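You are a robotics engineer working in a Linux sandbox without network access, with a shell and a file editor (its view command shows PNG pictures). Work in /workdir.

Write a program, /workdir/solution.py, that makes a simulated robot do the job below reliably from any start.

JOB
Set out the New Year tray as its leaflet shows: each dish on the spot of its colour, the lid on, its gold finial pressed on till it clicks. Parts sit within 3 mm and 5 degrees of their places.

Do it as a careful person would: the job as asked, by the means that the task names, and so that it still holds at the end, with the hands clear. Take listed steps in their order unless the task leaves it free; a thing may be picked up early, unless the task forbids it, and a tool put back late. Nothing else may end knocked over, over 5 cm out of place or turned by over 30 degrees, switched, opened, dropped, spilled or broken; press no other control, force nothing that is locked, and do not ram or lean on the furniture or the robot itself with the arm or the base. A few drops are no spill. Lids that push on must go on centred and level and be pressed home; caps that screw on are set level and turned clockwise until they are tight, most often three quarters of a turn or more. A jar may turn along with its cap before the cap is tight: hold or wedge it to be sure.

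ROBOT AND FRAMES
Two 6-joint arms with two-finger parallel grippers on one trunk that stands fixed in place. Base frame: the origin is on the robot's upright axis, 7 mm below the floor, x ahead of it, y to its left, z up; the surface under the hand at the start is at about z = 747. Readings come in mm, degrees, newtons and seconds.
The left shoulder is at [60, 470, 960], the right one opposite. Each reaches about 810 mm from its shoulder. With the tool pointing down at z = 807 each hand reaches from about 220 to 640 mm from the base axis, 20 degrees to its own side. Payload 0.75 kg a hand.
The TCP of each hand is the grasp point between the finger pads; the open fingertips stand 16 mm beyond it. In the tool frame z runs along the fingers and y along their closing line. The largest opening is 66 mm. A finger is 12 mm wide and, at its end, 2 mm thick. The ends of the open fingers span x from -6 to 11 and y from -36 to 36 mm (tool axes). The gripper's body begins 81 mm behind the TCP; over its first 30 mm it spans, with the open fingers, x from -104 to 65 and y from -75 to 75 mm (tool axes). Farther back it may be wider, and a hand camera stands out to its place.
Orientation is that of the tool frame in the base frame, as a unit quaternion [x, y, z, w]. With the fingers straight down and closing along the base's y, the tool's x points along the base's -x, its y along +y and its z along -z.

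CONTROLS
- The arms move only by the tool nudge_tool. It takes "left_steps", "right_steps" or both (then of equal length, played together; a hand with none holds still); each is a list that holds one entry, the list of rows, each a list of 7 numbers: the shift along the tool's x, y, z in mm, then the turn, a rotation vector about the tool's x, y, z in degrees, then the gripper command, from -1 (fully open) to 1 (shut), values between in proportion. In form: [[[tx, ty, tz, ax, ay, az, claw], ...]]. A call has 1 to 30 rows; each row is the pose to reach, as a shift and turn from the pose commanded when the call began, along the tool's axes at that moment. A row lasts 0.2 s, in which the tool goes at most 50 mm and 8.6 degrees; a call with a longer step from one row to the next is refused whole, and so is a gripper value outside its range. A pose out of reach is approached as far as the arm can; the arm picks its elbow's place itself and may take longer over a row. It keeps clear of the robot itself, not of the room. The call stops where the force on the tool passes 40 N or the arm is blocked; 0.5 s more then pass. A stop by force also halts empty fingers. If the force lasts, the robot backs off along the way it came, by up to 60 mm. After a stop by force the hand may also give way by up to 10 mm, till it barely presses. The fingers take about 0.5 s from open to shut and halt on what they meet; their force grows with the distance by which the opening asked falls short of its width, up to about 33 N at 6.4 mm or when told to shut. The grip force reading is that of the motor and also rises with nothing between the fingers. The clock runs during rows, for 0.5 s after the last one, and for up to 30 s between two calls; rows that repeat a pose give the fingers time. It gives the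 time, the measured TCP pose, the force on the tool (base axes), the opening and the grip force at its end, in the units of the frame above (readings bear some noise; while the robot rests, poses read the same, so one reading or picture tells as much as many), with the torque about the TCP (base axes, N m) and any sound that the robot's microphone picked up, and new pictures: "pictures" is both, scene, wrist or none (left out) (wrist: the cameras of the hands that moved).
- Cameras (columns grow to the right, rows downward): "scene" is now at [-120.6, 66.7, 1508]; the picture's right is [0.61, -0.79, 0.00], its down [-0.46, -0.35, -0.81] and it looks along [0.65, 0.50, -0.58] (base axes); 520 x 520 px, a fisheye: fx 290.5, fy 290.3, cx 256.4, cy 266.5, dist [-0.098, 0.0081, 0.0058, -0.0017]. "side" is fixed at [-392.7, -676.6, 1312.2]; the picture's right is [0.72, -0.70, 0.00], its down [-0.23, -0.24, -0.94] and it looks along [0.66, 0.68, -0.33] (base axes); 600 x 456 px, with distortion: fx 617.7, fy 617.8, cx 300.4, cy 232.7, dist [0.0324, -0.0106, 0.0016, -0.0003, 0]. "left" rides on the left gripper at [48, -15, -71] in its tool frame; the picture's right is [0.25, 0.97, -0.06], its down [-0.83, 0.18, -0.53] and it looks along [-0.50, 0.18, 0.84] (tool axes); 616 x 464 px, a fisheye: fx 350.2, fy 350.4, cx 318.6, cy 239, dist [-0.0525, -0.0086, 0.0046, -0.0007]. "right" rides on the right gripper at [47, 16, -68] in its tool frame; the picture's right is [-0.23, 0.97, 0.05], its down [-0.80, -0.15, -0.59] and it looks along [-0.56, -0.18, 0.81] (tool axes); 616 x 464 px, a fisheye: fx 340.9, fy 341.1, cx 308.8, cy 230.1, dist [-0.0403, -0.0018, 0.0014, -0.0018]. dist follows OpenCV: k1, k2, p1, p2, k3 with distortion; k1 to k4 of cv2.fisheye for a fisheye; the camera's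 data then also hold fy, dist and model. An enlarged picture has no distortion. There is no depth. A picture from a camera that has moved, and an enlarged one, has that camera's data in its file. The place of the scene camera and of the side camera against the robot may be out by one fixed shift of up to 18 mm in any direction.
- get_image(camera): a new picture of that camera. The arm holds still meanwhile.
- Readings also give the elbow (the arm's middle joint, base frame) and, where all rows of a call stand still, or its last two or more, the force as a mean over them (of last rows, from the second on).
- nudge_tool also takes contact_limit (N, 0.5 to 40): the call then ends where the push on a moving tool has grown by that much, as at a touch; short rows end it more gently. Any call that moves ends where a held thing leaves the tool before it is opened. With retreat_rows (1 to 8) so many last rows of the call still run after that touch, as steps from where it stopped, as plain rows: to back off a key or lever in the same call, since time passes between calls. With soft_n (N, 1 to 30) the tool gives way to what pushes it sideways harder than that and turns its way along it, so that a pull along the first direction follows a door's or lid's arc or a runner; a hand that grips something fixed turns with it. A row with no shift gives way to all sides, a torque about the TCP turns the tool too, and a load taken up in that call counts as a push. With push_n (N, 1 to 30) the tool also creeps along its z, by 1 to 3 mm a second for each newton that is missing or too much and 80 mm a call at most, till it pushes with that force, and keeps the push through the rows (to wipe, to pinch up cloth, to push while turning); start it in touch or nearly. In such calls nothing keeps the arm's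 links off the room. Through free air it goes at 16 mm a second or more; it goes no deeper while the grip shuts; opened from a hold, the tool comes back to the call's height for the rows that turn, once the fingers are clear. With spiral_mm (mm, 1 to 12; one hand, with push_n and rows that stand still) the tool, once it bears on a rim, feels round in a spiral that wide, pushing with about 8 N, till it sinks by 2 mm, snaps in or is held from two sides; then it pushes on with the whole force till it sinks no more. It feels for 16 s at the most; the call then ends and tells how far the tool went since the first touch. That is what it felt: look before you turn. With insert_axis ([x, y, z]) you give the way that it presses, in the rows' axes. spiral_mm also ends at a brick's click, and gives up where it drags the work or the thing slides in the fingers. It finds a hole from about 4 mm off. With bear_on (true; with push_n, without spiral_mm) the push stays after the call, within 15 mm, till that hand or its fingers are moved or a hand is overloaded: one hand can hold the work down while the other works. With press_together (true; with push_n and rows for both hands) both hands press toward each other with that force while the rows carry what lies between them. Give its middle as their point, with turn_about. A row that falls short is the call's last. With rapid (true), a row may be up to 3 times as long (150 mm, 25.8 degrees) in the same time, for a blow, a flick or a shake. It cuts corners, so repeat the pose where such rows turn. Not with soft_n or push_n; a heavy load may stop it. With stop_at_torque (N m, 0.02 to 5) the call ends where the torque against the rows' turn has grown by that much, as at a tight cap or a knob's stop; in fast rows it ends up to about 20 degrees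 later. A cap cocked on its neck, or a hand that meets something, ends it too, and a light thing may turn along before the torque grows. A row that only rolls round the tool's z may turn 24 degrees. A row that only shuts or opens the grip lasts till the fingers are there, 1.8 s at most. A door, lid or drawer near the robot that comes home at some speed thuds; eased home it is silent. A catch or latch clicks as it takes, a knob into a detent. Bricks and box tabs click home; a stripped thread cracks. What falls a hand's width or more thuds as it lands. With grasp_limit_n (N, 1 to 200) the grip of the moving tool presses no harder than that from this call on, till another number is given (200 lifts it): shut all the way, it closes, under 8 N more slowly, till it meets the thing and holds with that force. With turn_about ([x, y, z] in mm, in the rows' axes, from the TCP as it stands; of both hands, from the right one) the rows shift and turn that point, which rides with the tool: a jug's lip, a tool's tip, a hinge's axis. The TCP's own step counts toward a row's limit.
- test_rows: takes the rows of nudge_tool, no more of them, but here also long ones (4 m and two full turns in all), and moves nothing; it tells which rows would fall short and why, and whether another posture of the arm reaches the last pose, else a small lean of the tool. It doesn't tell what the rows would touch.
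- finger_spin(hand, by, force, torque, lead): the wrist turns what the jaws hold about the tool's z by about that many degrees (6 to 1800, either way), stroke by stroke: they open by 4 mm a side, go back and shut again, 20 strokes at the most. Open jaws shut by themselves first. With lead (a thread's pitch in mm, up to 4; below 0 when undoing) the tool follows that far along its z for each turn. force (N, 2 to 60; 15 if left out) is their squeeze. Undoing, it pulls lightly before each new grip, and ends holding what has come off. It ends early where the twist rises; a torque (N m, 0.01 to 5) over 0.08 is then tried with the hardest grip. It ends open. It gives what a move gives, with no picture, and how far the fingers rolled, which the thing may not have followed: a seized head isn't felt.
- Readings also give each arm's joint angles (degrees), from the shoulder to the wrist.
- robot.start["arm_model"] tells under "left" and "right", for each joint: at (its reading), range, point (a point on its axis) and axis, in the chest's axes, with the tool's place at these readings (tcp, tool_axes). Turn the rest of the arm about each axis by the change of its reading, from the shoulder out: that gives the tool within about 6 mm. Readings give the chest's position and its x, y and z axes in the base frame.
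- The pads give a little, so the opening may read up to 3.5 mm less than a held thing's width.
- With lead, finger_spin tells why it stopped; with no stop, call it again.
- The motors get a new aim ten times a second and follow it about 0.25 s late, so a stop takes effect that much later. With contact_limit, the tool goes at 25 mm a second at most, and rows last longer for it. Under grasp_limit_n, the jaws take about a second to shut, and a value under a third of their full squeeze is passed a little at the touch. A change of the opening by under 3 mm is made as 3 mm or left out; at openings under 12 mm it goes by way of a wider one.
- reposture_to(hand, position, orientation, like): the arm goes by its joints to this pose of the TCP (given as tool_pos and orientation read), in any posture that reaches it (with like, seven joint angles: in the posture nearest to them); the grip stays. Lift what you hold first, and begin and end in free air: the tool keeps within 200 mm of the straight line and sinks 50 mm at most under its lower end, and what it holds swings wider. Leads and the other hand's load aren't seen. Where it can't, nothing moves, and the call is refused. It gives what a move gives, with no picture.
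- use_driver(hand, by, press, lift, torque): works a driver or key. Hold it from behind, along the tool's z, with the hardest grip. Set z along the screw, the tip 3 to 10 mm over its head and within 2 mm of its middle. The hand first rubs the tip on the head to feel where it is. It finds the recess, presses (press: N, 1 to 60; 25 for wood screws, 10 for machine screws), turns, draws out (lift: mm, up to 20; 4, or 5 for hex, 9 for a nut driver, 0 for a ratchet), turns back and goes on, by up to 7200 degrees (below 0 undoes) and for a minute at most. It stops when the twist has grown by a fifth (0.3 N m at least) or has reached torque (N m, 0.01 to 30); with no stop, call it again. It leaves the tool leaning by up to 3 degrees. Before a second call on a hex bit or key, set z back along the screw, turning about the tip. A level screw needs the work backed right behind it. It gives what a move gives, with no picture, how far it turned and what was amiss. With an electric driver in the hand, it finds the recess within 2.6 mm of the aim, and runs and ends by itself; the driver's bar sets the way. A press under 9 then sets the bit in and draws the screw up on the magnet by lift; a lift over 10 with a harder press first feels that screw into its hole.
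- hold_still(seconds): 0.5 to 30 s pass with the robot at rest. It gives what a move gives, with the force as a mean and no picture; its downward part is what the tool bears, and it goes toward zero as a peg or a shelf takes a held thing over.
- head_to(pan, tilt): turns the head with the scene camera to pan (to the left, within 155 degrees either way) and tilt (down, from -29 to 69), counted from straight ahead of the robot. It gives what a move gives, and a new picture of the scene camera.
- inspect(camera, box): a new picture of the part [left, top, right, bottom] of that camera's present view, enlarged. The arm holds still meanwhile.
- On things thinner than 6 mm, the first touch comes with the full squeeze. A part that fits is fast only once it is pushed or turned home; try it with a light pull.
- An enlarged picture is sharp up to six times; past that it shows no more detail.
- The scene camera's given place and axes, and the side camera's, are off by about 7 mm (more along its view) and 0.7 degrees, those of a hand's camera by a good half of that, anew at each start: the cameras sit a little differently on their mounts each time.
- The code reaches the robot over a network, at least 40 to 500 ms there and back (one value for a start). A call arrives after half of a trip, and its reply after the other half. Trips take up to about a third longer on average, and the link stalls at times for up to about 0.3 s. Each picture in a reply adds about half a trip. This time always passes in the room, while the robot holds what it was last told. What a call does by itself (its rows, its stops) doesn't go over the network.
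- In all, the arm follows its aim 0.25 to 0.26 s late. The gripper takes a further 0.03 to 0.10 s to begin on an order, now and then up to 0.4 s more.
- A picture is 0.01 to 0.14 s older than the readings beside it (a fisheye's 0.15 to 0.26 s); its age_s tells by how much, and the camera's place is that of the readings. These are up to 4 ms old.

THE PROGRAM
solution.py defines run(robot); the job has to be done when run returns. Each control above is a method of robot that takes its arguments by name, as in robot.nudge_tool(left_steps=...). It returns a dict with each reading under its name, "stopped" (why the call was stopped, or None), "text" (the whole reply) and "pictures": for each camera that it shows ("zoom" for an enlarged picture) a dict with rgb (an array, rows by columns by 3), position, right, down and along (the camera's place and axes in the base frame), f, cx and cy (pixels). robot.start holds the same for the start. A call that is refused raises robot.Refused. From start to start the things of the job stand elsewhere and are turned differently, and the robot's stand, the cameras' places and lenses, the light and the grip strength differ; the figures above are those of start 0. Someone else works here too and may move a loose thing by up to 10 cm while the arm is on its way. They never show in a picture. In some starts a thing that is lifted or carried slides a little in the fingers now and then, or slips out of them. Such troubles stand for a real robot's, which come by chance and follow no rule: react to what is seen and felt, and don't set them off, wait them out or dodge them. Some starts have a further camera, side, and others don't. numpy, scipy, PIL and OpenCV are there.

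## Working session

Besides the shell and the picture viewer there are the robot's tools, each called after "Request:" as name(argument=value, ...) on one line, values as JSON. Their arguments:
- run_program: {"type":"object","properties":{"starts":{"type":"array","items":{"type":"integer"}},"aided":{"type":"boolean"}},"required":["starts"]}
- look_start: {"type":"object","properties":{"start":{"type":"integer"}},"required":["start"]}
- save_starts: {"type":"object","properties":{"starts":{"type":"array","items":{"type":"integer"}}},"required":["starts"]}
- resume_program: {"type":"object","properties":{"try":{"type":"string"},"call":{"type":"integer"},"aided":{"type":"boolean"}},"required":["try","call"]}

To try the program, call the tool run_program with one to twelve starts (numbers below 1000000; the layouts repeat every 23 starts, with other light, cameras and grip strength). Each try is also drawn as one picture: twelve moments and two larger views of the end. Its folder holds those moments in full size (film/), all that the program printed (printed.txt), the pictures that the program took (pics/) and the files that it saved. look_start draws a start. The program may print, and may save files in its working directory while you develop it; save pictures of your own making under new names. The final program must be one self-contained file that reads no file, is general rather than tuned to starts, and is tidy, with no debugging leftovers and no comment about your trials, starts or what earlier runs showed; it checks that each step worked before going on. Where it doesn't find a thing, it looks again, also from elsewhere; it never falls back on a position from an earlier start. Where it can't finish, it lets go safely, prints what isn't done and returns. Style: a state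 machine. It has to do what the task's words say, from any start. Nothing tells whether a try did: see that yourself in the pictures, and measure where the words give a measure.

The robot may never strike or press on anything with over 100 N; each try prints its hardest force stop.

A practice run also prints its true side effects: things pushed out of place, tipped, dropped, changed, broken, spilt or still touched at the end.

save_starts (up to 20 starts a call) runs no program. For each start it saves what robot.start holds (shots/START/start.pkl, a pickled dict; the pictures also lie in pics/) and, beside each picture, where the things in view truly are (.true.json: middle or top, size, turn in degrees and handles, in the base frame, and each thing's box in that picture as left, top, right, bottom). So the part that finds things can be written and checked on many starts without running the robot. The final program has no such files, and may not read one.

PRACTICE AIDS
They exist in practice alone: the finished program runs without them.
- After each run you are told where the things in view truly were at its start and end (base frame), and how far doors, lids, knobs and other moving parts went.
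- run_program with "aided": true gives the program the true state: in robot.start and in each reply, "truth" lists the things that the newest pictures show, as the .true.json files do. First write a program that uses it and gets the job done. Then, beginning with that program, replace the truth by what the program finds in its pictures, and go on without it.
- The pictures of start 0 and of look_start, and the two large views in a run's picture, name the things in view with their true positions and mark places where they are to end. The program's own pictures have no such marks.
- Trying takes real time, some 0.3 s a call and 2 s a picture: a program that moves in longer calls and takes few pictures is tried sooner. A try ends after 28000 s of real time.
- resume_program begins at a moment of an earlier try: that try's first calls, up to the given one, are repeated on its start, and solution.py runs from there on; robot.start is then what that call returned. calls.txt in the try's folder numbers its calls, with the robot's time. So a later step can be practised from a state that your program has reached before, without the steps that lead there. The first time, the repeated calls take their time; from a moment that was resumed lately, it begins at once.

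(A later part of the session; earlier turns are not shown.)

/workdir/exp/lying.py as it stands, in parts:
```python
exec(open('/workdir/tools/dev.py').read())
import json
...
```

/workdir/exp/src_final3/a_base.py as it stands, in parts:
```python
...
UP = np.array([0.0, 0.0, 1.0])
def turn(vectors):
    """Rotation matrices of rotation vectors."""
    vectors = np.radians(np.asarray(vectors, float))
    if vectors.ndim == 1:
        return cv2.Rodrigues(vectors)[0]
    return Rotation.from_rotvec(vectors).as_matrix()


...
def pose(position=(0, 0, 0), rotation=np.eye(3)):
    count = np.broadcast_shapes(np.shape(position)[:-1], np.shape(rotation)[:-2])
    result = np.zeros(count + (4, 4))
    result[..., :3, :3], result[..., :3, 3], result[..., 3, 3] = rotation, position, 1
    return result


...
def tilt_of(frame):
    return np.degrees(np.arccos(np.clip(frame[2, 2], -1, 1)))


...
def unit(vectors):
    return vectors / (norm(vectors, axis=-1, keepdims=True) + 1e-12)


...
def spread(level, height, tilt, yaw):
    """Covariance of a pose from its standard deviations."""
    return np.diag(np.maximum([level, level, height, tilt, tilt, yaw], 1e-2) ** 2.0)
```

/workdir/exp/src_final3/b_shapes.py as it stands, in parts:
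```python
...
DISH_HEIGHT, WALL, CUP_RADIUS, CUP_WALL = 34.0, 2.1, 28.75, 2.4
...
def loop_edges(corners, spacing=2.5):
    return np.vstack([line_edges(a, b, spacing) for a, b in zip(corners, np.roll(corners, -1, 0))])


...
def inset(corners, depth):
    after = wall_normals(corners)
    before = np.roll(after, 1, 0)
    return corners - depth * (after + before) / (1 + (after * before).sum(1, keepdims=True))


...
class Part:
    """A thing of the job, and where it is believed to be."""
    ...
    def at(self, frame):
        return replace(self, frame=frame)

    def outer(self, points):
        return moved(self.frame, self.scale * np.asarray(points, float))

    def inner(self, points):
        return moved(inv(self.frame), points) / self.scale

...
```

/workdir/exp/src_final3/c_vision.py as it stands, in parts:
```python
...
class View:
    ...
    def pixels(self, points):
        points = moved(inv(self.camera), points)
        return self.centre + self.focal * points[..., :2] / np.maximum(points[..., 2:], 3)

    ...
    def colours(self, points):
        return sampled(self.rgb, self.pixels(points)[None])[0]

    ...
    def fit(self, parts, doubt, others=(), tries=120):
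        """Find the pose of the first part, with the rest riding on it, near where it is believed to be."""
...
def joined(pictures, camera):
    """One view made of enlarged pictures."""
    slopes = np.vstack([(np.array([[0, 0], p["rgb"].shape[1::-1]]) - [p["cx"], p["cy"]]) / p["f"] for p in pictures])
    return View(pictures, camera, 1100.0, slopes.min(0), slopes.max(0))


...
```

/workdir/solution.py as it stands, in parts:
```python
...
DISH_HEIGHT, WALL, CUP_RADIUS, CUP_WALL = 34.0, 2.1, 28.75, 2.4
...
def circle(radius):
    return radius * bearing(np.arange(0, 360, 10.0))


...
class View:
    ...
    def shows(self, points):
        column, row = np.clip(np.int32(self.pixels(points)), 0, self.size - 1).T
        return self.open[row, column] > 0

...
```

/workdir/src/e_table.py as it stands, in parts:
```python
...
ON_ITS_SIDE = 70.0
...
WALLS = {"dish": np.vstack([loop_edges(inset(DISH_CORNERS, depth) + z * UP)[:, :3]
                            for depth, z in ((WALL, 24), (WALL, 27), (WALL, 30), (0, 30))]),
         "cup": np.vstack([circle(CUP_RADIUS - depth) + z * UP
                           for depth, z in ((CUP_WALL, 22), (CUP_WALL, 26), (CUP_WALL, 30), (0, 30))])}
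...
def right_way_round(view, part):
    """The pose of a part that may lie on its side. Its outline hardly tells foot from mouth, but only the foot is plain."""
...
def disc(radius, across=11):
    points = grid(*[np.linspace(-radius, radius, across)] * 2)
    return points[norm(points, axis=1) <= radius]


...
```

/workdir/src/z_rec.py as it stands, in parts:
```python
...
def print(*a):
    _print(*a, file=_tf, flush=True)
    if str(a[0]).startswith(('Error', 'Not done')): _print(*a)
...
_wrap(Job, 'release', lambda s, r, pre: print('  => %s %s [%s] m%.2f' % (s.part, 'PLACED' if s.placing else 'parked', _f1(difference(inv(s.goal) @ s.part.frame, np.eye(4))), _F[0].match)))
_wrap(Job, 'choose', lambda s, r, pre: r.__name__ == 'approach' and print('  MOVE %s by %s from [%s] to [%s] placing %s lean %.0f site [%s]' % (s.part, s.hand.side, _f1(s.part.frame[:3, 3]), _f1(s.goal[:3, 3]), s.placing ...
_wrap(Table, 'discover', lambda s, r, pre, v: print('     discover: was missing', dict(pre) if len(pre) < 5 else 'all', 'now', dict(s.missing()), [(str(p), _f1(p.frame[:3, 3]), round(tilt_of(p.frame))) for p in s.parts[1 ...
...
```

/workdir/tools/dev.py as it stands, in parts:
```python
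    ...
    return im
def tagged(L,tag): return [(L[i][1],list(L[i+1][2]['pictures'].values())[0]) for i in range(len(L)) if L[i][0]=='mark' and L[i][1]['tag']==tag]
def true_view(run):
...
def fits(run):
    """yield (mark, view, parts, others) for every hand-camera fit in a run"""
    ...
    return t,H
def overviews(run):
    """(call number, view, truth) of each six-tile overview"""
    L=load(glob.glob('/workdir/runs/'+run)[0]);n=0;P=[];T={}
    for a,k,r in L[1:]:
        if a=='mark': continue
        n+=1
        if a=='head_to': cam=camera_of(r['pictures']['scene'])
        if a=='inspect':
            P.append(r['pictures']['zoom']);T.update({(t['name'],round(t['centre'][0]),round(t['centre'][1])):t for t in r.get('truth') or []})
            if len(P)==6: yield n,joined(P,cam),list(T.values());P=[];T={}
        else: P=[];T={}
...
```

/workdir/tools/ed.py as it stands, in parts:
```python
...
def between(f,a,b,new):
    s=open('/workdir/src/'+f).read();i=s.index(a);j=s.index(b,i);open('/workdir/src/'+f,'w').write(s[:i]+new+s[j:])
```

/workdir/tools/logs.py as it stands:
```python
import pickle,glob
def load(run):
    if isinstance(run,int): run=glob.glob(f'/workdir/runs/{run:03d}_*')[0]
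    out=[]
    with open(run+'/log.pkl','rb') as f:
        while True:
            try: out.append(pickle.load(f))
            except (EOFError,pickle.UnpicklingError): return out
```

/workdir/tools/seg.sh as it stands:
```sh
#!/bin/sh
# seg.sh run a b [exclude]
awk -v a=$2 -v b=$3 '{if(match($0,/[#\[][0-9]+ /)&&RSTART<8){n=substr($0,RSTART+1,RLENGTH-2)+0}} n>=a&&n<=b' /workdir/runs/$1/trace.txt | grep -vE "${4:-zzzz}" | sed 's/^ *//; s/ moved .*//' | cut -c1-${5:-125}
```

View /workdir/exp/m1.png

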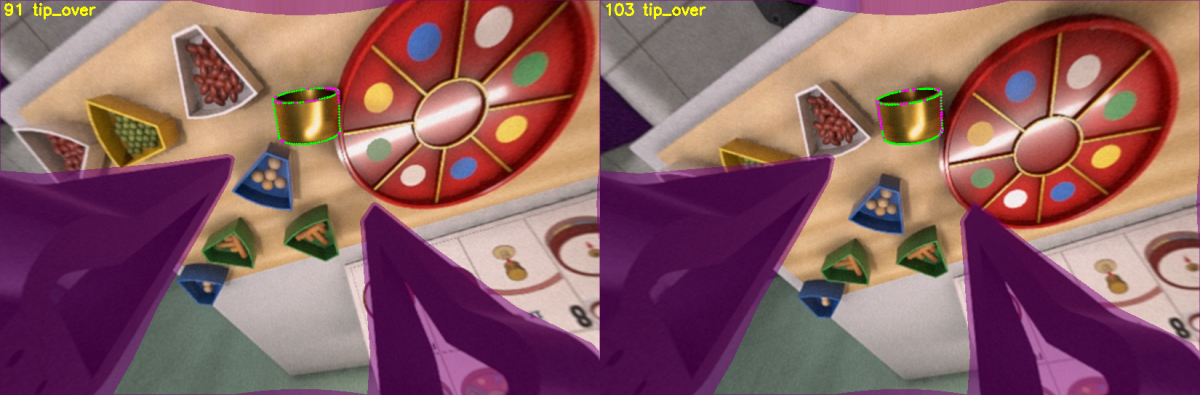

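```bash
cd /workdir && export OMP_NUM_THREADS=1; cat > /tmp/t.py <<'E'
exec(open('/workdir/tools/dev.py').read())
L=load('runs/054_start4002');P=[];last=None;ims=[]
def rep(v,p,tag):
    middle=DISH_HEIGHT/2*UP;facing=unit(p.inner(v.camera[:3,3])-middle)[2]
    face=p.outer(np.pad(disc(17),((0,0),(0,1)))+(1+np.sign(facing))*middle);c=v.colours(face);u=np.median(c,0)
    q=p.at(p.frame@pose(p.height*UP,turn([180,0,0])))
    F=[v.fit([x],spread(2,2,2,2),[],40) for x in (p,q)]
    print(tag,'facing %.2f spread %.2f'%(facing,np.quantile(norm(c-u,axis=1),.8)/norm(u)),u,[(round(f.match,2),f.points) for f in F])
    k=np.int32(v.pixels(p.middle));r=int(45*v.focal/norm(p.middle-v.camera[:3,3]))
    ims.append(cv2.resize(np.uint8(np.clip(v.rgb[max(k[1]-r,0):k[1]+r,k[0]-r:k[0]+r,::-1],0,255)),(330,330),interpolation=cv2.INTER_CUBIC))
for a,k,r in L[1:]:
    if a=='inspect': P.append(r['pictures']['zoom'])
    if a=='mark' and k['tag']=='overview': last=P[-6:],k['camera']
    if a=='mark' and k['tag']=='world' and last:
        v=joined(*last);last=None;tray=Part(*k['tray']);parts=[Part(*p) for p in k['parts']]
        f=v.fit([tray],spread(3,1,.3,2),parts);v.camera=tray.frame@inv(f.frame)@v.camera
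        for p in parts:
            if p.kind=='cup' and tilt_of(p.frame)>70: rep(v,p,k['n'])
for k,view,parts,others in fits(L):
    if parts[0].kind=='cup' and tilt_of(k['fit'].frame)>70 and k['state']=='approach': rep(view(),parts[0].at(k['fit'].frame),k['n'])
ims=(ims+[0*ims[0]]*8)[:8]
cv2.imwrite('/workdir/exp/m1.png',np.vstack([np.hstack(ims[:4]),np.hstack(ims[4:])]))
E
python /tmp/t.py
```

```text
68 facing -0.30 spread 0.06 [116.1   80.36  23.8 ] [(np.float64(0.75), np.int64(159)), (np.float64(0.67), np.int64(225))]
89 facing -0.49 spread 0.15 [53.48 32.77  0.4 ] [(np.float64(0.77), np.int64(159)), (np.float64(0.74), np.int64(227))]
101 facing -0.48 spread 0.16 [50.81 31.87  0.38] [(np.float64(0.8), np.int64(158)), (np.float64(0.78), np.int64(226))]
113 facing -0.42 spread 0.13 [49.26 31.26  0.57] [(np.float64(0.74), np.int64(158)), (np.float64(0.73), np.int64(226))]
126 facing 0.45 spread 0.16 [49.65 31.99  0.6 ] [(np.float64(0.75), np.int64(226)), (np.float64(0.74), np.int64(158))]
71 facing 0.80 spread 0.51 [52.13 30.94  7.36] [(np.float64(0.67), np.int64(224)), (np.float64(0.74), np.int64(146))]
116 facing 0.18 spread 0.29 [139.78  98.59  61.5 ] [(np.float64(0.85), np.int64(142)), (np.float64(0.89), np.int64(113))]
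129 facing 0.86 spread 0.56 [45.42 30.04  6.94] [(np.float64(0.75), np.int64(223)), (np.float64(0.86), np.int64(143))]
```

View /workdir/exp/m1.png

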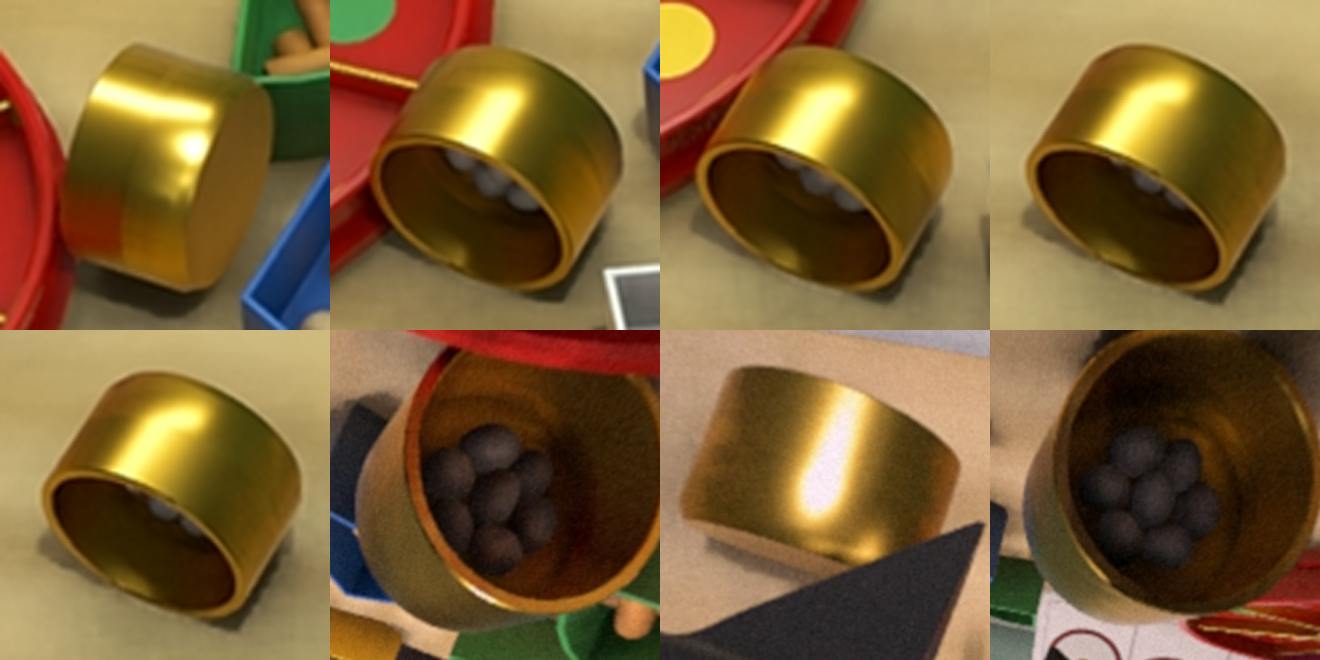

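```bash
cd /workdir && export OMP_NUM_THREADS=1; python - <<'E'
s=open('/tmp/t.py').read()
s=s.replace("    F=[v.fit([x],spread(2,2,2,2),[],40) for x in (p,q)]\n","    F=[];rim=p.outer(loop_edges(inset(p.shape.footprint,WALL/2))[:,:3]+(1+np.sign(facing))*middle);u=(u,np.median(norm(v.colours(rim),axis=1))/norm(u))\n").replace("np.quantile(norm(c-u,axis=1),.8)/norm(u)","np.quantile(norm(c-u[0],axis=1),.8)/norm(u[0])")
exec(s)
E
```

```text
68 facing -0.30 spread 0.06 (array([116.1 ,  80.36,  23.8 ], dtype=float32), np.float32(0.9471774)) []
89 facing -0.49 spread 0.15 (array([53.48, 32.77,  0.4 ], dtype=float32), np.float32(1.9958748)) []
101 facing -0.48 spread 0.16 (array([50.81, 31.87,  0.38], dtype=float32), np.float32(2.5603702)) []
113 facing -0.42 spread 0.13 (array([49.26, 31.26,  0.57], dtype=float32), np.float32(2.3423414)) []
126 facing 0.45 spread 0.16 (array([49.65, 31.99,  0.6 ], dtype=float32), np.float32(2.4515412)) []
71 facing 0.80 spread 0.51 (array([52.13, 30.94,  7.36], dtype=float32), np.float32(2.781973)) []
116 facing 0.18 spread 0.29 (array([139.78,  98.59,  61.5 ], dtype=float32), np.float32(0.85438496)) []
129 facing 0.86 spread 0.56 (array([45.42, 30.04,  6.94], dtype=float32), np.float32(1.5778605)) []
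```

```bash
cd /workdir && export OMP_NUM_THREADS=1; python - <<'E'
exec(open('tools/ed.py').read())
between('e_table.py','def right_way_round','def disc(','''def right_way_round(view, part):
    """The pose of a part that may lie on its side.

    Its outline hardly tells foot from mouth, but only the foot is plain, and the cup's inside is darker than its rim.
    """
    facing = unit(part.inner(view.camera[:3, 3]) - DISH_HEIGHT / 2 * UP)[2]
    near_end = DISH_HEIGHT * (facing > 0) * UP
    face = part.outer(np.pad(disc(17), ((0, 0), (0, 1))) + near_end)
    face = face[view.shows(face)]
    if part.kind not in WALLS or tilt_of(part.frame) < ON_ITS_SIDE or abs(facing) < 0.25 or len(face) < 30:
        return part.frame
    colours = view.colours(face)
    usual = np.median(colours, 0)
    plain = np.quantile(norm(colours - usual, axis=1), 0.8) < 0.18 * norm(usual)
    if part.kind == "cup":
        rim = view.colours(part.outer(circle(CUP_RADIUS - CUP_WALL / 2) + near_end))
        plain &= np.median(norm(rim, axis=1)) < 1.4 * norm(usual)
    return part.frame @ pose(part.height * UP, turn([180, 0, 0])) if plain == (facing > 0) else part.frame


''')
E
cat > tools/drops.sh <<'E'
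#!/bin/sh
for d in /workdir/runs/$1_*; do echo "== ${d##*/}"; grep -E "^Setback|^Cannot|^Not done|^Done|^Error|discover: was missing \{\(|tip_over" $d/trace.txt | sed -E "s/^ *//; s/discover: was missing .* now //; s/Setback in carry: INJECTED drop of the/DROP/; s/the \w+ arm stopped.*held thing left.*/SLIP/; s/Setback in //" | cut -c1-90 | uniq -c | sed 's/^ *1 //; s/^ *//' | tr '\n' ';'; echo; done
E
chmod +x tools/drops.sh
./build.sh; echo "SEED, DROPS, STOP = 2, {'cup': 3, 'dish': 4}, 2" >> solution.py; cat tools/inject4.py >> solution.py
```

```text
2233 solution.py
```

Request:
run_program(starts=[4002,4004,4005,4007,4008,4009,4011,4012], aided=true)

```text
start 4002: the program ran to its end; ended at 1657 s after 502 calls; force stops 0; side effects: none; picture: runs/055_start4002/film.png
truly, at the start (base frame, mm): new year tray middle [467.0, 334.0, 771.0], turned -75.0 degrees; candy cup middle [489.0, 45.0, 777.0], turned -113.0 degrees; peanut roll dish middle [563.0, 41.0, 777.0], turned 85.0 degrees; roast peanut dish middle [383.0, -67.0, 777.0], turned 148.0 degrees; sesame ball dish middle [634.0, -42.0, 777.0], turned 157.0 degrees; green pea dish middle [487.0, -76.0, 777.0], turned -132.0 degrees; peanut roll dish middle [570.0, 169.0, 777.0], turned -151.0 degrees; roast peanut dish middle [369.0, 130.0, 777.0], turned 4.0 degrees; sesame ball dish middle [472.0, 140.0, 777.0], turned -40.0 degrees; green pea dish middle [386.0, 26.0, 777.0], turned -107.0 degrees; window lid middle [409.0, 628.0, 789.0], turned 156.0 degrees; lid finial middle [299.0, 355.0, 774.0], turned 112.0 degrees; new year tray board middle [451.0, 288.0, 753.0], turned -84.0 degrees; new year tray leaflet middle [742.0, 406.0, 880.0], turned -81.0 degrees
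truly, at the end (base frame, mm): new year tray middle [467.0, 334.0, 771.0], turned -75.0 degrees; candy cup middle [449.0, 120.0, 813.0], turned -131.0 degrees; peanut roll dish middle [601.0, 9.0, 777.0], turned 127.0 degrees; roast peanut dish middle [383.0, -67.0, 777.0], turned 148.0 degrees; sesame ball dish middle [641.0, -49.0, 777.0], turned 147.0 degrees; green pea dish middle [487.0, -76.0, 777.0], turned -132.0 degrees; peanut roll dish middle [570.0, 169.0, 777.0], turned -151.0 degrees; roast peanut dish middle [369.0, 130.0, 777.0], turned 4.0 degrees; sesame ball dish middle [468.0, 125.0, 777.0], turned -28.0 degrees; green pea dish middle [386.0, 26.0, 777.0], turned -107.0 degrees; window lid middle [409.0, 628.0, 789.0], turned 156.0 degrees; lid finial middle [299.0, 355.0, 774.0], turned 112.0 degrees
Not done: cup, green dish, white dish, blue dish, yellow dish, lid, finial

start 4004: the program ran to its end; ended at 617 s after 302 calls; force stops 0; side effects: none; picture: runs/055_start4004/film.png
truly, at the start (base frame, mm): new year tray middle [481.0, 162.0, 766.0], turned -106.0 degrees; candy cup middle [421.0, -116.0, 772.0], turned 129.0 degrees; peanut roll dish middle [293.0, 14.0, 772.0], turned 86.0 degrees; roast peanut dish middle [343.0, -196.0, 772.0], turned -148.0 degrees; sesame ball dish middle [436.0, -228.0, 772.0], turned 8.0 degrees; green pea dish middle [549.0, -122.0, 772.0], turned 175.0 degrees; peanut roll dish middle [530.0, -3.0, 772.0], turned 106.0 degrees; roast peanut dish middle [441.0, -25.0, 772.0], turned -1.0 degrees; sesame ball dish middle [595.0, -202.0, 772.0], turned 152.0 degrees; green pea dish middle [334.0, -115.0, 772.0], turned -48.0 degrees; window lid middle [428.0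, 458.0, 784.0], turned 63.0 degrees; lid finial middle [284.0, 317.0, 769.0], turned -124.0 degrees; new year tray board middle [449.0, 150.0, 748.0], turned -92.0 degrees
truly, at the end (base frame, mm): new year tray middle [481.0, 162.0, 766.0], turned -106.0 degrees; candy cup middle [482.0, 162.0, 780.0], turned -154.0 degrees; peanut roll dish middle [500.0, 228.0, 780.0], turned 74.0 degrees; roast peanut dish middle [343.0, -196.0, 772.0], turned -148.0 degrees; sesame ball dish middle [436.0, -228.0, 772.0], turned 8.0 degrees; green pea dish middle [549.0, -122.0, 772.0], turned 175.0 degrees; peanut roll dish middle [530.0, -3.0, 772.0], turned 106.0 degrees; roast peanut dish middle [443.0, -28.0, 772.0], turned 1.0 degrees; sesame ball dish middle [595.0, -202.0, 772.0], turned 152.0 degrees; green pea dish middle [334.0, -115.0, 772.0], turned -48.0 degrees; window lid middle [428.0, 458.0, 784.0], turned 63.0 degrees; lid finial middle [285.0, 317.0, 769.0], turned -124.0 degrees; new year tray board middle [449.0, 150.0, 748.0], turned -92.0 degrees; new year tray leaflet middle [750.0, 169.0, 875.0], turned -97.0 degrees
reached {'cup': 3, 'dish': 4}

start 4005: the program ran to its end; ended at 571 s after 253 calls; force stops 0; side effects: none; picture: runs/055_start4005/film.png
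truly, at the start (base frame, mm): new year tray middle [447.0, 362.0, 756.0], turned -84.0 degrees; candy cup middle [423.0, 116.0, 762.0], turned 12.0 degrees; peanut roll dish middle [546.0, 171.0, 762.0], turned 150.0 degrees; roast peanut dish middle [296.0, -22.0, 762.0], turned -79.0 degrees; sesame ball dish middle [541.0, 81.0, 762.0], turned 111.0 degrees; green pea dish middle [559.0, -19.0, 762.0], turned 15.0 degrees; peanut roll dish middle [260.0, 336.0, 762.0], turned -16.0 degrees; roast peanut dish middle [311.0, 99.0, 762.0], turned 69.0 degrees; sesame ball dish middle [280.0, 231.0, 762.0], turned -23.0 degrees; green pea dish middle [453.0, 3.0, 762.0], turned 76.0 degrees; window lid middle [365.0, 686.0, 773.0], turned -61.0 degrees; lid finial middle [244.0, 445.0, 759.0], turned -94.0 degrees; new year tray board middle [418.0, 333.0, 739.0], turned -85.0 degrees; new year tray leaflet middle [726.0, 425.0, 866.0], turned -75.0 degrees
truly, at the end (base frame, mm): new year tray middle [447.0, 362.0, 756.0], turned -84.0 degrees; candy cup middle [447.0, 362.0, 769.0], turned 91.0 degrees; peanut roll dish middle [454.0, 298.0, 769.0], turned -84.0 degrees; roast peanut dish middle [296.0, -22.0, 762.0], turned -79.0 degrees; sesame ball dish middle [541.0, 81.0, 762.0], turned 111.0 degrees; green pea dish middle [559.0, -19.0, 762.0], turned 15.0 degrees; peanut roll dish middle [260.0, 336.0, 762.0], turned -16.0 degrees; roast peanut dish middle [311.0, 99.0, 762.0], turned 69.0 degrees; sesame ball dish middle [280.0, 231.0, 762.0], turned -23.0 degrees; green pea dish middle [453.0, 3.0, 762.0], turned 76.0 degrees; window lid middle [365.0, 686.0, 773.0], turned -61.0 degrees; lid finial middle [244.0, 445.0, 759.0], turned -94.0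 degrees; new year tray board middle [418.0, 333.0, 739.0], turned -85.0 degrees; new year tray leaflet middle [726.0, 425.0, 866.0], turned -75.0 degrees
reached {'cup': 3, 'dish': 4}

start 4007: the program ran to its end; ended at 456 s after 264 calls; force stops 0; side effects: none; picture: runs/055_start4007/film.png
truly, at the start (base frame, mm): new year tray middle [477.0, 299.0, 765.0], turned -10.0 degrees; candy cup middle [450.0, 29.0, 771.0], turned -54.0 degrees; peanut roll dish middle [353.0, 159.0, 771.0], turned 42.0 degrees; roast peanut dish middle [549.0, 54.0, 771.0], turned 92.0 degrees; sesame ball dish middle [361.0, 30.0, 771.0], turned 38.0 degrees; green pea dish middle [323.0, -76.0, 771.0], turned -150.0 degrees; peanut roll dish middle [483.0, -73.0, 771.0], turned -13.0 degrees; roast peanut dish middle [596.0, -63.0, 771.0], turned -18.0 degrees; sesame ball dish middle [565.0, 154.0, 771.0], turned 71.0 degrees; green pea dish middle [444.0, 119.0, 771.0], turned -19.0 degrees; window lid middle [527.0, 529.0, 782.0], turned -96.0 degrees; lid finial middle [345.0, 538.0, 768.0], turned -37.0 degrees; new year tray board middle [469.0, 291.0, 748.0], turned -94.0 degrees; new year tray leaflet middle [760.0, 259.0, 875.0], turned -94.0 degrees
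truly, at the end (base frame, mm): new year tray middle [475.0, 300.0, 765.0], turned -10.0 degrees; candy cup middle [474.0, 301.0, 779.0], turned 113.0 degrees; peanut roll dish middle [410.0, 312.0, 779.0], turned 170.0 degrees; roast peanut dish middle [549.0, 54.0, 771.0], turned 92.0 degrees; sesame ball dish middle [361.0, 30.0, 771.0], turned 38.0 degrees; green pea dish middle [323.0, -76.0, 771.0], turned -150.0 degrees; peanut roll dish middle [483.0, -73.0, 771.0], turned -13.0 degrees; roast peanut dish middle [596.0, -63.0, 771.0], turned -18.0 degrees; sesame ball dish middle [565.0, 154.0, 771.0], turned 71.0 degrees; green pea dish middle [430.0, 137.0, 771.0], turned -38.0 degrees; window lid middle [527.0, 529.0, 782.0], turned -96.0 degrees; lid finial middle [345.0, 538.0, 768.0], turned -37.0 degrees; new year tray board middle [469.0, 291.0, 748.0], turned -94.0 degrees; new year tray leaflet middle [760.0, 259.0, 875.0], turned -94.0 degrees
reached {'cup': 3, 'dish': 4}

start 4008: the program ran to its end; ended at 1107 s after 379 calls; force stops 0; side effects: festive dish3 on the floor; picture: runs/055_start4008/film.png
truly, at the start (base frame, mm): new year tray middle [548.0, 189.0, 759.0], turned -96.0 degrees; candy cup middle [534.0, -36.0, 765.0], turned -137.0 degrees; peanut roll dish middle [404.0, 44.0, 765.0], turned 149.0 degrees; roast peanut dish middle [590.0, -105.0, 765.0], turned 23.0 degrees; sesame ball dish middle [606.0, 14.0, 765.0], turned 172.0 degrees; green pea dish middle [362.0, 122.0, 765.0], turned -46.0 degrees; peanut roll dish middle [654.0, -180.0, 765.0], turned -142.0 degrees; roast peanut dish middle [506.0, -175.0, 765.0], turned -68.0 degrees; sesame ball dish middle [382.0, -77.0, 765.0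], turned 29.0 degrees; green pea dish middle [359.0, -163.0, 765.0], turned 56.0 degrees; window lid middle [571.0, 440.0, 777.0], turned -83.0 degrees; lid finial middle [410.0, 440.0, 763.0], turned 174.0 degrees; new year tray board middle [530.0, 166.0, 742.0], turned -97.0 degrees
truly, at the end (base frame, mm): 
reached {'cup': 3, 'dish': 4}

start 4009: the program ran to its end; ended at 577 s after 302 calls; force stops 0; side effects: none; picture: runs/055_start4009/film.png
truly, at the start (base frame, mm): new year tray middle [485.0, 277.0, 771.0], turned -82.0 degrees; candy cup middle [440.0, -21.0, 777.0], turned -36.0 degrees; peanut roll dish middle [435.0, 83.0, 777.0], turned 85.0 degrees; roast peanut dish middle [331.0, -2.0, 777.0], turned -49.0 degrees; sesame ball dish middle [574.0, 94.0, 777.0], turned -54.0 degrees; green pea dish middle [465.0, -97.0, 777.0], turned 77.0 degrees; peanut roll dish middle [547.0, -119.0, 777.0], turned 12.0 degrees; roast peanut dish middle [345.0, -106.0, 777.0], turned 96.0 degrees; sesame ball dish middle [550.0, -32.0, 777.0], turned 125.0 degrees; green pea dish middle [299.0, 78.0, 777.0], turned 1.0 degrees; window lid middle [499.0, 516.0, 789.0], turned -111.0 degrees; lid finial middle [340.0, 342.0, 775.0], turned 175.0 degrees; new year tray board middle [463.0, 235.0, 754.0], turned -92.0 degrees; new year tray leaflet middle [762.0, 264.0, 880.0], turned -88.0 degrees
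truly, at the end (base frame, mm): new year tray middle [486.0, 276.0, 771.0], turned -82.0 degrees; candy cup middle [487.0, 276.0, 786.0], turned 178.0 degrees; peanut roll dish middle [476.0, 344.0, 786.0], turned 98.0 degrees; roast peanut dish middle [331.0, -2.0, 777.0], turned -49.0 degrees; sesame ball dish middle [548.0, 59.0, 777.0], turned -54.0 degrees; green pea dish middle [465.0, -97.0, 777.0], turned 77.0 degrees; peanut roll dish middle [547.0, -119.0, 777.0], turned 12.0 degrees; roast peanut dish middle [345.0, -106.0, 777.0], turned 96.0 degrees; sesame ball dish middle [550.0, -32.0, 777.0], turned 125.0 degrees; green pea dish middle [299.0, 78.0, 777.0], turned 1.0 degrees; window lid middle [499.0, 516.0, 789.0], turned -111.0 degrees; lid finial middle [340.0, 342.0, 775.0], turned 175.0 degrees; new year tray board middle [463.0, 235.0, 754.0], turned -92.0 degrees; new year tray leaflet middle [762.0, 264.0, 880.0], turned -88.0 degrees
reached {'cup': 3, 'dish': 4}

start 4011: the program ran to its end; ended at 546 s after 301 calls; force stops 0; side effects: none; picture: runs/055_start4011/film.png
truly, at the start (base frame, mm): new year tray middle [532.0, 191.0, 770.0], turned -103.0 degrees; candy cup middle [498.0, -91.0, 776.0], turned -177.0 degrees; peanut roll dish middle [366.0, -167.0, 776.0], turned -67.0 degrees; roast peanut dish middle [599.0, -90.0, 776.0], turned 174.0 degrees; sesame ball dish middle [613.0, -194.0, 776.0], turned -57.0 degrees; green pea dish middle [592.0, 5.0, 776.0], turned 175.0 degrees; peanut roll dish middle [521.0, 25.0, 776.0], turned -132.0 degrees; roast peanut dish middle [414.0, -76.0, 776.0], turned 99.0 degrees; sesame ball dish middle [366.0, 38.0, 776.0], turned 61.0 degrees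; green pea dish middle [494.0, -173.0, 776.0], turned -85.0 degrees; window lid middle [529.0, 478.0, 787.0], turned 180.0 degrees; lid finial middle [394.0, 215.0, 774.0], turned -62.0 degrees; new year tray board middle [519.0, 162.0, 754.0], turned -90.0 degrees
truly, at the end (base frame, mm): new year tray middle [531.0, 193.0, 770.0], turned -103.0 degrees; candy cup middle [531.0, 193.0, 784.0], turned -174.0 degrees; peanut roll dish middle [545.0, 255.0, 784.0], turned 77.0 degrees; roast peanut dish middle [599.0, -90.0, 776.0], turned 174.0 degrees; sesame ball dish middle [613.0, -194.0, 776.0], turned -57.0 degrees; green pea dish middle [593.0, 4.0, 776.0], turned 177.0 degrees; peanut roll dish middle [562.0, 76.0, 789.0], turned -104.0 degrees; roast peanut dish middle [414.0, -76.0, 776.0], turned 99.0 degrees; sesame ball dish middle [366.0, 38.0, 776.0], turned 61.0 degrees; green pea dish middle [494.0, -173.0, 776.0], turned -85.0 degrees; window lid middle [529.0, 478.0, 787.0], turned 180.0 degrees; lid finial middle [394.0, 215.0, 774.0], turned -62.0 degrees; new year tray board middle [519.0, 162.0, 754.0], turned -90.0 degrees; new year tray leaflet middle [828.0, 167.0, 880.0], turned -81.0 degrees
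reached {'cup': 3, 'dish': 4}

start 4012: the program ran to its end; ended at 528 s after 313 calls; force stops 0; side effects: none; picture: runs/055_start4012/film.png
truly, at the start (base frame, mm): new year tray middle [562.0, 196.0, 767.0], turned -83.0 degrees; candy cup middle [571.0, -67.0, 773.0], turned 151.0 degrees; peanut roll dish middle [375.0, 157.0, 773.0], turned -161.0 degrees; roast peanut dish middle [508.0, -149.0, 773.0], turned 109.0 degrees; sesame ball dish middle [409.0, 20.0, 773.0], turned 115.0 degrees; green pea dish middle [413.0, -93.0, 773.0], turned -68.0 degrees; peanut roll dish middle [377.0, -167.0, 773.0], turned -47.0 degrees; roast peanut dish middle [677.0, -198.0, 773.0], turned -114.0 degrees; sesame ball dish middle [621.0, 13.0, 773.0], turned -24.0 degrees; green pea dish middle [526.0, 12.0, 773.0], turned 173.0 degrees; window lid middle [580.0, 450.0, 785.0], turned 25.0 degrees; lid finial middle [427.0, 409.0, 771.0], turned -163.0 degrees; new year tray board middle [531.0, 176.0, 750.0], turned -92.0 degrees
truly, at the end (base frame, mm): new year tray middle [564.0, 195.0, 767.0], turned -83.0 degrees; candy cup middle [564.0, 196.0, 782.0], turned 174.0 degrees; peanut roll dish middle [556.0, 262.0, 782.0], turned 97.0 degrees; roast peanut dish middle [508.0, -149.0, 773.0], turned 109.0 degrees; sesame ball dish middle [403.0, 5.0, 773.0], turned 108.0 degrees; green pea dish middle [413.0, -93.0, 773.0], turned -68.0 degrees; peanut roll dish middle [377.0, -167.0, 773.0], turned -47.0 degrees; roast peanut dish middle [677.0, -198.0, 773.0], turned -114.0 degrees; sesame ball dish middle [621.0, 13.0, 773.0], turned -24.0 degrees; green pea dish middle [526.0, 12.0, 773.0], turned 173.0 degrees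; window lid middle [580.0, 450.0, 785.0], turned 25.0 degrees; lid finial middle [427.0, 409.0, 771.0], turned -163.0 degrees; new year tray board middle [531.0, 176.0, 750.0], turned -92.0 degrees; new year tray leaflet middle [840.0, 219.0, 876.0], turned -92.0 degrees
reached {'cup': 3, 'dish': 4}
```

```bash
cd /workdir && tools/drops.sh 055
```

```text
== 055_start4002
DROP cup;{} [('cup', '494.6 61.5 783.8', 87)];verify: the cup is not where it seemed to be;{} [('cup', '494.8 61.4 783.8', 87)];verify: the cup is not where it seemed to be;{} [('cup', '496.1 59.4 783.9', 90)];#65 tip_over;{} [('cup', '519.0 17.9 784.5', 91), ('green dish', '576.4 11.9 753.6', 0)];#77 tip_over;{} [('cup', '536.4 4.4 775.0', 45), ('green dish', '597.4 -3.0 753.6', 0)];approach: the cup is out of reach;DROP cup;{} [('cup', '450.3 159.6 773.9', 42)];DROP cup;{('dish', 'blue'): 1} [('cup', '481.0 115.7 783.3', 80)];9 {('dish', 'blue'): 1} [];approach: the cup has been moved;10 {('dish', 'blue'): 1} [];approach: the cup has been moved;10 {('dish', 'blue'): 1} [];approach: the cup is not where it was;{('dish', 'blue'): 1} [('cup', '474.7 114.3 753.6', 0)];9 {('dish', 'blue'): 1} [];approach: the cup has been moved;{('dish', 'blue'): 1} [('cup', '474.3 113.0 753.6', 0)];9 {('dish', 'blue'): 1} [];approach: the cup has been moved;10 {('dish', 'blue'): 1} [];approach: the cup has been moved;10 {('dish', 'blue'): 1} [];approach: the cup has been moved;10 {('dish', 'blue'): 1} [];approach: the cup is not where it was;Not done: cup, green dish, white dish, blue dish, yellow dish, lid, finial;
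== 055_start4004
approach: the cup has been moved;DROP cup;{} [('cup', '420.3 29.6 751.3', 0)];DROP cup;{} [('cup', '411.2 65.2 765.5', 29)];DROP cup;{} [('cup', '389.3 14.2 751.3', 0)];DROP green dish;{} [('green dish', '355.4 90.7 758.6', 14)];DROP green dish;{} [('green dish', '534.2 249.3 766.0', 11)];DROP green dish;{} [('green dish', '486.0 265.5 765.8', 10)];DROP green dish;{} [('green dish', '409.0 143.4 759.6', 0)];carry: SLIP;{} [('green dish', '428.8 182.2 759.6', 0)];
== 055_start4005
DROP cup;{} [('cup', '416.6 210.3 747.1', 0)];DROP cup;{} [('cup', '452.7 236.7 759.4', 26)];DROP cup;{} [('cup', '496.5 258.0 761.5', 31)];DROP green dish;{} [('green dish', '518.0 235.9 747.1', 0)];DROP green dish;{} [('green dish', '459.1 236.6 758.9', 30)];DROP green dish;{} [('green dish', '483.4 239.3 757.5', 27)];DROP green dish;{} [('green dish', '444.4 225.2 747.1', 0)];
== 055_start4007
DROP cup;{} [('yellow dish', '443.7 132.8 749.7', 0), ('cup', '459.4 83.3 770.2', 46)];DROP cup;{} [('cup', '469.7 72.7 749.7', 0)];DROP cup;{} [('cup', '513.3 176.1 761.2', 24)];DROP green dish;{} [('green dish', '403.8 179.8 749.7', 0)];DROP green dish;{} [('green dish', '384.1 234.7 763.0', 24)];DROP green dish;{} [('green dish', '386.8 178.9 749.7', 0)];DROP green dish;{} [('green dish', '366.3 216.8 749.7', 0)];
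== 055_start4008
approach: the cup is not where it was;{} [('cup', '487.4 13.7 746.5', 0)];DROP cup;{} [('cup', '481.4 65.1 746.5', 0)];DROP cup;{} [('cup', '429.5 101.9 746.5', 0)];DROP cup;{} [('cup', '499.5 74.9 759.6', 26)];DROP green dish;{('dish', 'yellow'): 1} [('green dish', '393.9 111.5 746.5', 0)];10 {('dish', 'yellow'): 1} [];DROP green dish;{('dish', 'yellow'): 1} [('green dish', '433.9 105.7 746.5', 0)];10 {('dish', 'yellow'): 1} [];DROP green dish;{('dish', 'yellow'): 1} [('green dish', '414.1 146.4 746.5', 0)];10 {('dish', 'yellow'): 1} [];DROP green dish;{('dish', 'yellow'): 1} [('green dish', '458.6 100.9 759.3', 31)];10 {('dish', 'yellow'): 1} [];
== 055_start4009
DROP cup;{} [('blue dish', '550.5 61.1 755.5', 0), ('cup', '467.6 68.5 777.5', 47)];DROP cup;{} [('cup', '490.5 63.3 755.5', 0)];DROP cup;{} [('cup', '454.1 47.7 778.7', 51)];DROP green dish;{} [('green dish', '452.1 130.1 755.5', 0)];DROP green dish;{} [('green dish', '428.2 164.9 769.5', 23)];DROP green dish;{} [('green dish', '479.1 151.4 769.7', 24)];DROP green dish;{} [('green dish', '445.2 157.1 769.2', 24)];
== 055_start4011
DROP cup;{} [('cup', '508.8 82.6 768.2', 32)];DROP cup;{} [('cup', '460.5 19.0 753.4', 0)];DROP cup;{} [('cup', '464.0 72.0 753.4', 0)];DROP green dish;{} [('green dish', '528.5 54.6 753.4', 0)];DROP green dish;{} [('green dish', '487.9 81.7 766.7', 24)];DROP green dish;{} [('green dish', '563.3 87.2 770.3', 24)];DROP green dish;{} [('green dish', '483.2 63.3 753.4', 0)];
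== 055_start4012
lower: the cup cannot be lined up;DROP cup;{} [('cup', '464.1 106.4 762.6', 26)];DROP cup;{} [('cup', '429.8 119.7 749.3', 0)];DROP cup;{} [('cup', '434.3 67.2 749.3', 0)];DROP green dish;{} [('green dish', '420.7 196.3 749.3', 0)];DROP green dish;{} [('green dish', '529.7 285.7 765.4', 10)];DROP green dish;{} [('green dish', '477.2 224.7 757.6', 0)];DROP green dish;{} [('green dish', '510.1 271.2 757.6', 0)];
```

```bash
cd /workdir && export OMP_NUM_THREADS=1; cat > tools/moves.py <<'E'
"""moves.py run a b name...: changes of the true poses"""
import sys,pickle
f=open('/workdir/runs/%s/log.pkl'%sys.argv[1],'rb');pickle.load(f);n=0;last={};A,B=map(int,sys.argv[2:4]);st=''
while True:
    try: a,k,r=pickle.load(f)
    except EOFError: break
    if a=='mark':
        if k['tag']=='state': st=k['name']
        continue
    n+=1
    if A<=n<=B:
        for t in r.get('truth') or []:
            if any(x in t['name'] for x in sys.argv[4:]):
                s=(t['name'],tuple(t['centre']),t['tilt'],t['yaw'])
                if s not in last: print(n,st,a,s,r.get('heard') or '');last[s]=1
E
python tools/moves.py 055_start4008 0 200 'green pea' | head -20; grep -n "INJECTED" -B1 runs/055_start4008/trace.txt | grep -o "#[0-9]*" | tr '\n' ' '; echo; python tools/moves.py 055_start4002 25 95 'cup' | tail -12; tools/seg.sh 055_start4002 33 215 'lost blue|trace blue|was missing \{\(.dish., .blue.\): 1\} |settle|OFF|held' 130 | grep -vE "^#[0-9]+ (recover|choose|survey)" | sed -n '1,22p;58,80p'
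```

```text
1 prepare nudge_tool ('green pea dish', (362.0, 122.0, 765.0), 0, -46.0) 
1 prepare nudge_tool ('green pea dish', (359.0, -163.0, 765.0), 0, 56.0) 
151 carry nudge_tool ('green pea dish', (535.0, 377.0, 51.0), 76, 8.0) thud, thud
#43 #65 #86 #200 #253 #306 
25 approach nudge_tool ('candy cup', (489.0, 45.0, 777.0), 0, -113.0) 
31 grasp nudge_tool ('candy cup', (490.0, 45.0, 777.0), 0, -114.0) 
32 lift nudge_tool ('candy cup', (490.0, 44.0, 781.0), 1, -116.0) 
34 carry nudge_tool ('candy cup', (490.0, 45.0, 819.0), 3, -116.0) 
35 carry nudge_tool ('candy cup', (491.0, 43.0, 823.0), 2, -115.0) 
36 carry nudge_tool ('candy cup', (514.0, 73.0, 822.0), 3, -105.0) 
37 carry nudge_tool ('candy cup', (491.0, 86.0, 789.0), 90, -150.0) 
70 tip_over nudge_tool ('candy cup', (514.0, 45.0, 789.0), 88, -146.0) 
71 survey nudge_tool ('candy cup', (514.0, 45.0, 789.0), 90, -146.0) 
82 tip_over nudge_tool ('candy cup', (531.0, 24.0, 792.0), 45, -125.0) 
#33 carry
Setback in carry: INJECTED drop of the cup
lost cup 532.2 84.8 816.4
trace cup -> [('485.3 76.7 784.8', 87, 0.65)]
discover: was missing {('cup', ''): 1} now {} [('cup', '494.6 61.5 783.8', 87)]
#45 verify
#47 sight tray ok m0.80 n584 sur [-0.1 0.4 -0.6 0.1 0.0 0.1]
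#47 sight cup FAIL m0.55 n225 sur [4.7 -3.8 -5.7 -3.4 -1.9 -2.1]
lost cup 485.3 76.7 784.8
Setback in verify: the cup is not where it seemed to be
trace cup -> [('485.6 76.6 784.8', 87, 0.67)]
discover: was missing {('cup', ''): 1} now {} [('cup', '494.8 61.4 783.8', 87)]
#54 verify
#56 sight tray ok m0.79 n597 sur [-0.0 0.0 -0.4 0.2 0.0 0.1]
#56 sight cup FAIL m0.57 n225 sur [5.2 -4.5 -6.8 -2.8 -1.6 -1.7]
lost cup 485.6 76.6 784.8
Setback in verify: the cup is not where it seemed to be
trace cup -> [('487.5 75.1 783.8', 90, 0.7)]
discover: was missing {('cup', ''): 1} now {} [('cup', '496.1 59.4 783.9', 90)]
#63 take_bearings
#65 sight tray ok m0.71 n2364 sur [11.4 21.1 14.2 3.1 -2.2 0.8]
#65 tip_over
#131 sight cup ok m0.74 n197 sur [-2.2 2.3 2.2 -0.0 0.2 0.0]
#131 grasp
#134 sight cup ok m0.75 n177 sur [0.5 -0.0 -0.1 -0.2 -0.3 0.0]
#136 lift
#138 carry
Setback in carry: INJECTED drop of the cup
lost cup 480.0 163.1 818.1
trace cup -> [('451.6 171.5 787.1', 42, 0.74)]
discover: was missing {('cup', ''): 1} now {} [('cup', '450.3 159.6 773.9', 42)]
MOVE cup by left from [450.3 159.6 773.9] to [465.4 325.1 762.0] placing True lean 13 site [-27.7 -8.5 26.6]
#149 approach
#152 sight cup ok m0.81 n150 sur [1.5 0.5 -4.0 0.8 -0.4 0.3]
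#152 grasp
#154 sight cup ok m0.74 n182 sur [0.2 0.2 1.0 0.0 -0.5 0.4]
#157 lift
#159 carry
Setback in carry: INJECTED drop of the cup
lost cup 449.1 88.8 816.1
trace cup -> [('463.8 112.1 786.4', 80, 0.51)]
discover: was missing {('cup', ''): 1, ('dish', 'blue'): 1} now {('dish', 'blue'): 1} [('cup', '481.0 115.7 783.3', 80)]
#185 search
MOVE cup by left from [477.6 117.7 782.0] to [462.8 328.1 762.0] placing True lean 13 site [24.5 15.4 26.6]
#200 approach
```

```bash
cd /workdir && export OMP_NUM_THREADS=1; tools/seg.sh 055_start4008 136 156 'settle' 150; python - <<'E'
exec(open('/workdir/tools/dev.py').read())
f=open('runs/055_start4008/log.pkl','rb');pickle.load(f);n=0;ims=[]
while n<160:
    a,k,r=pickle.load(f)
    if a=='mark': continue
    n+=1
    if n>128:
        Y=[(t['centre'],t['tilt']) for t in r.get('truth') or [] if 'green pea' in t['name'] and t['centre'][1]>0]
        if a=='nudge_tool': print(n,[x[:1] for x in k],len(list(k.values())[0][0]),np.int32(r['left_tool_pos']),np.int32(r['left_force']),Y,r.get('heard'))
E
```

```text
#138 sight tray ok m0.92 n354 sur [0.1 0.2 0.3 -0.0 0.1 -0.0]
=> cup PLACED [0.7 -0.6 -0.0 -0.0 -0.0 -0.3] m0.88
#138 choose
MOVE green dish by left from [400.5 45.9 746.5] to [551.2 259.3 754.7] placing True lean 0 site [30.9 -9.1 24.8]
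#138 approach
#142 sight green dish ok m0.96 n214 sur [-3.2 -0.3 0.1 0.6 -0.3 5.2]
#142 sight yellow dish ok m0.86 n203 sur [0.1 0.9 0.1 0.3 0.4 -0.1]
#142 grasp
#144 sight green dish ok m0.87 n202 sur [-0.1 -0.6 0.2 0.1 -0.2 0.2]
#146 lift
#148 held m0.90 n178 change [-0.7 0.5 -0.5 -0.4 -3.8 0.3] gap 2.3
#148 carry
[151 nudge_tool] heard: thud, thud
Setback in carry: INJECTED drop of the green dish
#152 recover
lost green dish 411.9 118.0 810.8
#152 survey
lost yellow dish 359.1 124.3 763.9
trace green dish -> [('393.9 111.5 763.9', 0, 0.71)]
trace yellow dish -> []
discover: was missing {('dish', 'green'): 1, ('dish', 'yellow'): 1} now {('dish', 'yellow'): 1} [('green dish', '393.9 111.5 746.5', 0)]
trace yellow dish -> []
discover: was missing {('dish', 'yellow'): 1} now {('dish', 'yellow'): 1} []
trace yellow dish -> []
discover: was missing {('dish', 'yellow'): 1} now {('dish', 'yellow'): 1} []
129 ['l'] 3 [545 189 798] [-2  0 10] [([362.0, 122.0, 765.0], 0)] None
130 ['l'] 3 [545 189 798] [-2  2 13] [([362.0, 122.0, 765.0], 0)] None
131 ['l'] 3 [545 189 798] [ 1 -1 17] [([362.0, 122.0, 765.0], 0)] None
132 ['l'] 3 [545 189 798] [ 0  0 18] [([362.0, 122.0, 765.0], 0)] None
133 ['l'] 3 [545 189 798] [ 2  0 20] [([362.0, 122.0, 765.0], 0)] None
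134 ['l'] 3 [545 189 798] [-1  0  4] [([362.0, 122.0, 765.0], 0)] None
135 ['l'] 3 [545 190 798] [0 0 0] [([362.0, 122.0, 765.0], 0)] None
136 ['l'] 7 [545 189 812] [ 0 -1 -2] [([362.0, 122.0, 765.0], 0)] None
137 ['l'] 5 [544 190 848] [0 0 0] [([362.0, 122.0, 765.0], 0)] None
139 ['l'] 28 [427  92 874] [ 2 -2  0] [([362.0, 122.0, 765.0], 0)] None
140 ['l'] 11 [382  68 873] [ 2 -3  0] [([362.0, 122.0, 765.0], 0)] None
141 ['l'] 6 [382  70 840] [0 0 0] [([362.0, 122.0, 765.0], 0)] None
143 ['l'] 9 [377  68 807] [0 0 1] [([362.0, 122.0, 765.0], 0)] None
145 ['l'] 6 [378  67 790] [0 0 0] [([362.0, 122.0, 765.0], 0)] None
146 ['l'] 3 [378  67 789] [-1  0  3] [([362.0, 122.0, 765.0], 0)] None
147 ['l'] 6 [378  66 798] [ 0  0 -1] [([362.0, 122.0, 765.0], 0)] None
149 ['l'] 6 [377  69 835] [ 3 -3 -2] [([362.0, 122.0, 765.0], 0)] None
150 ['l'] 4 [384 101 835] [ 2 -2 -1] [([362.0, 122.0, 765.0], 0)] None
151 ['l'] 4 [388 134 835] [ 3 -2 -1] [([535.0, 377.0, 51.0], 76)] thud, thud
152 ['l'] 3 [387 134 835] [ 0  0 -1] [] None
153 ['l'] 21 [ 341  469 1169] [0 0 0] [] None
```

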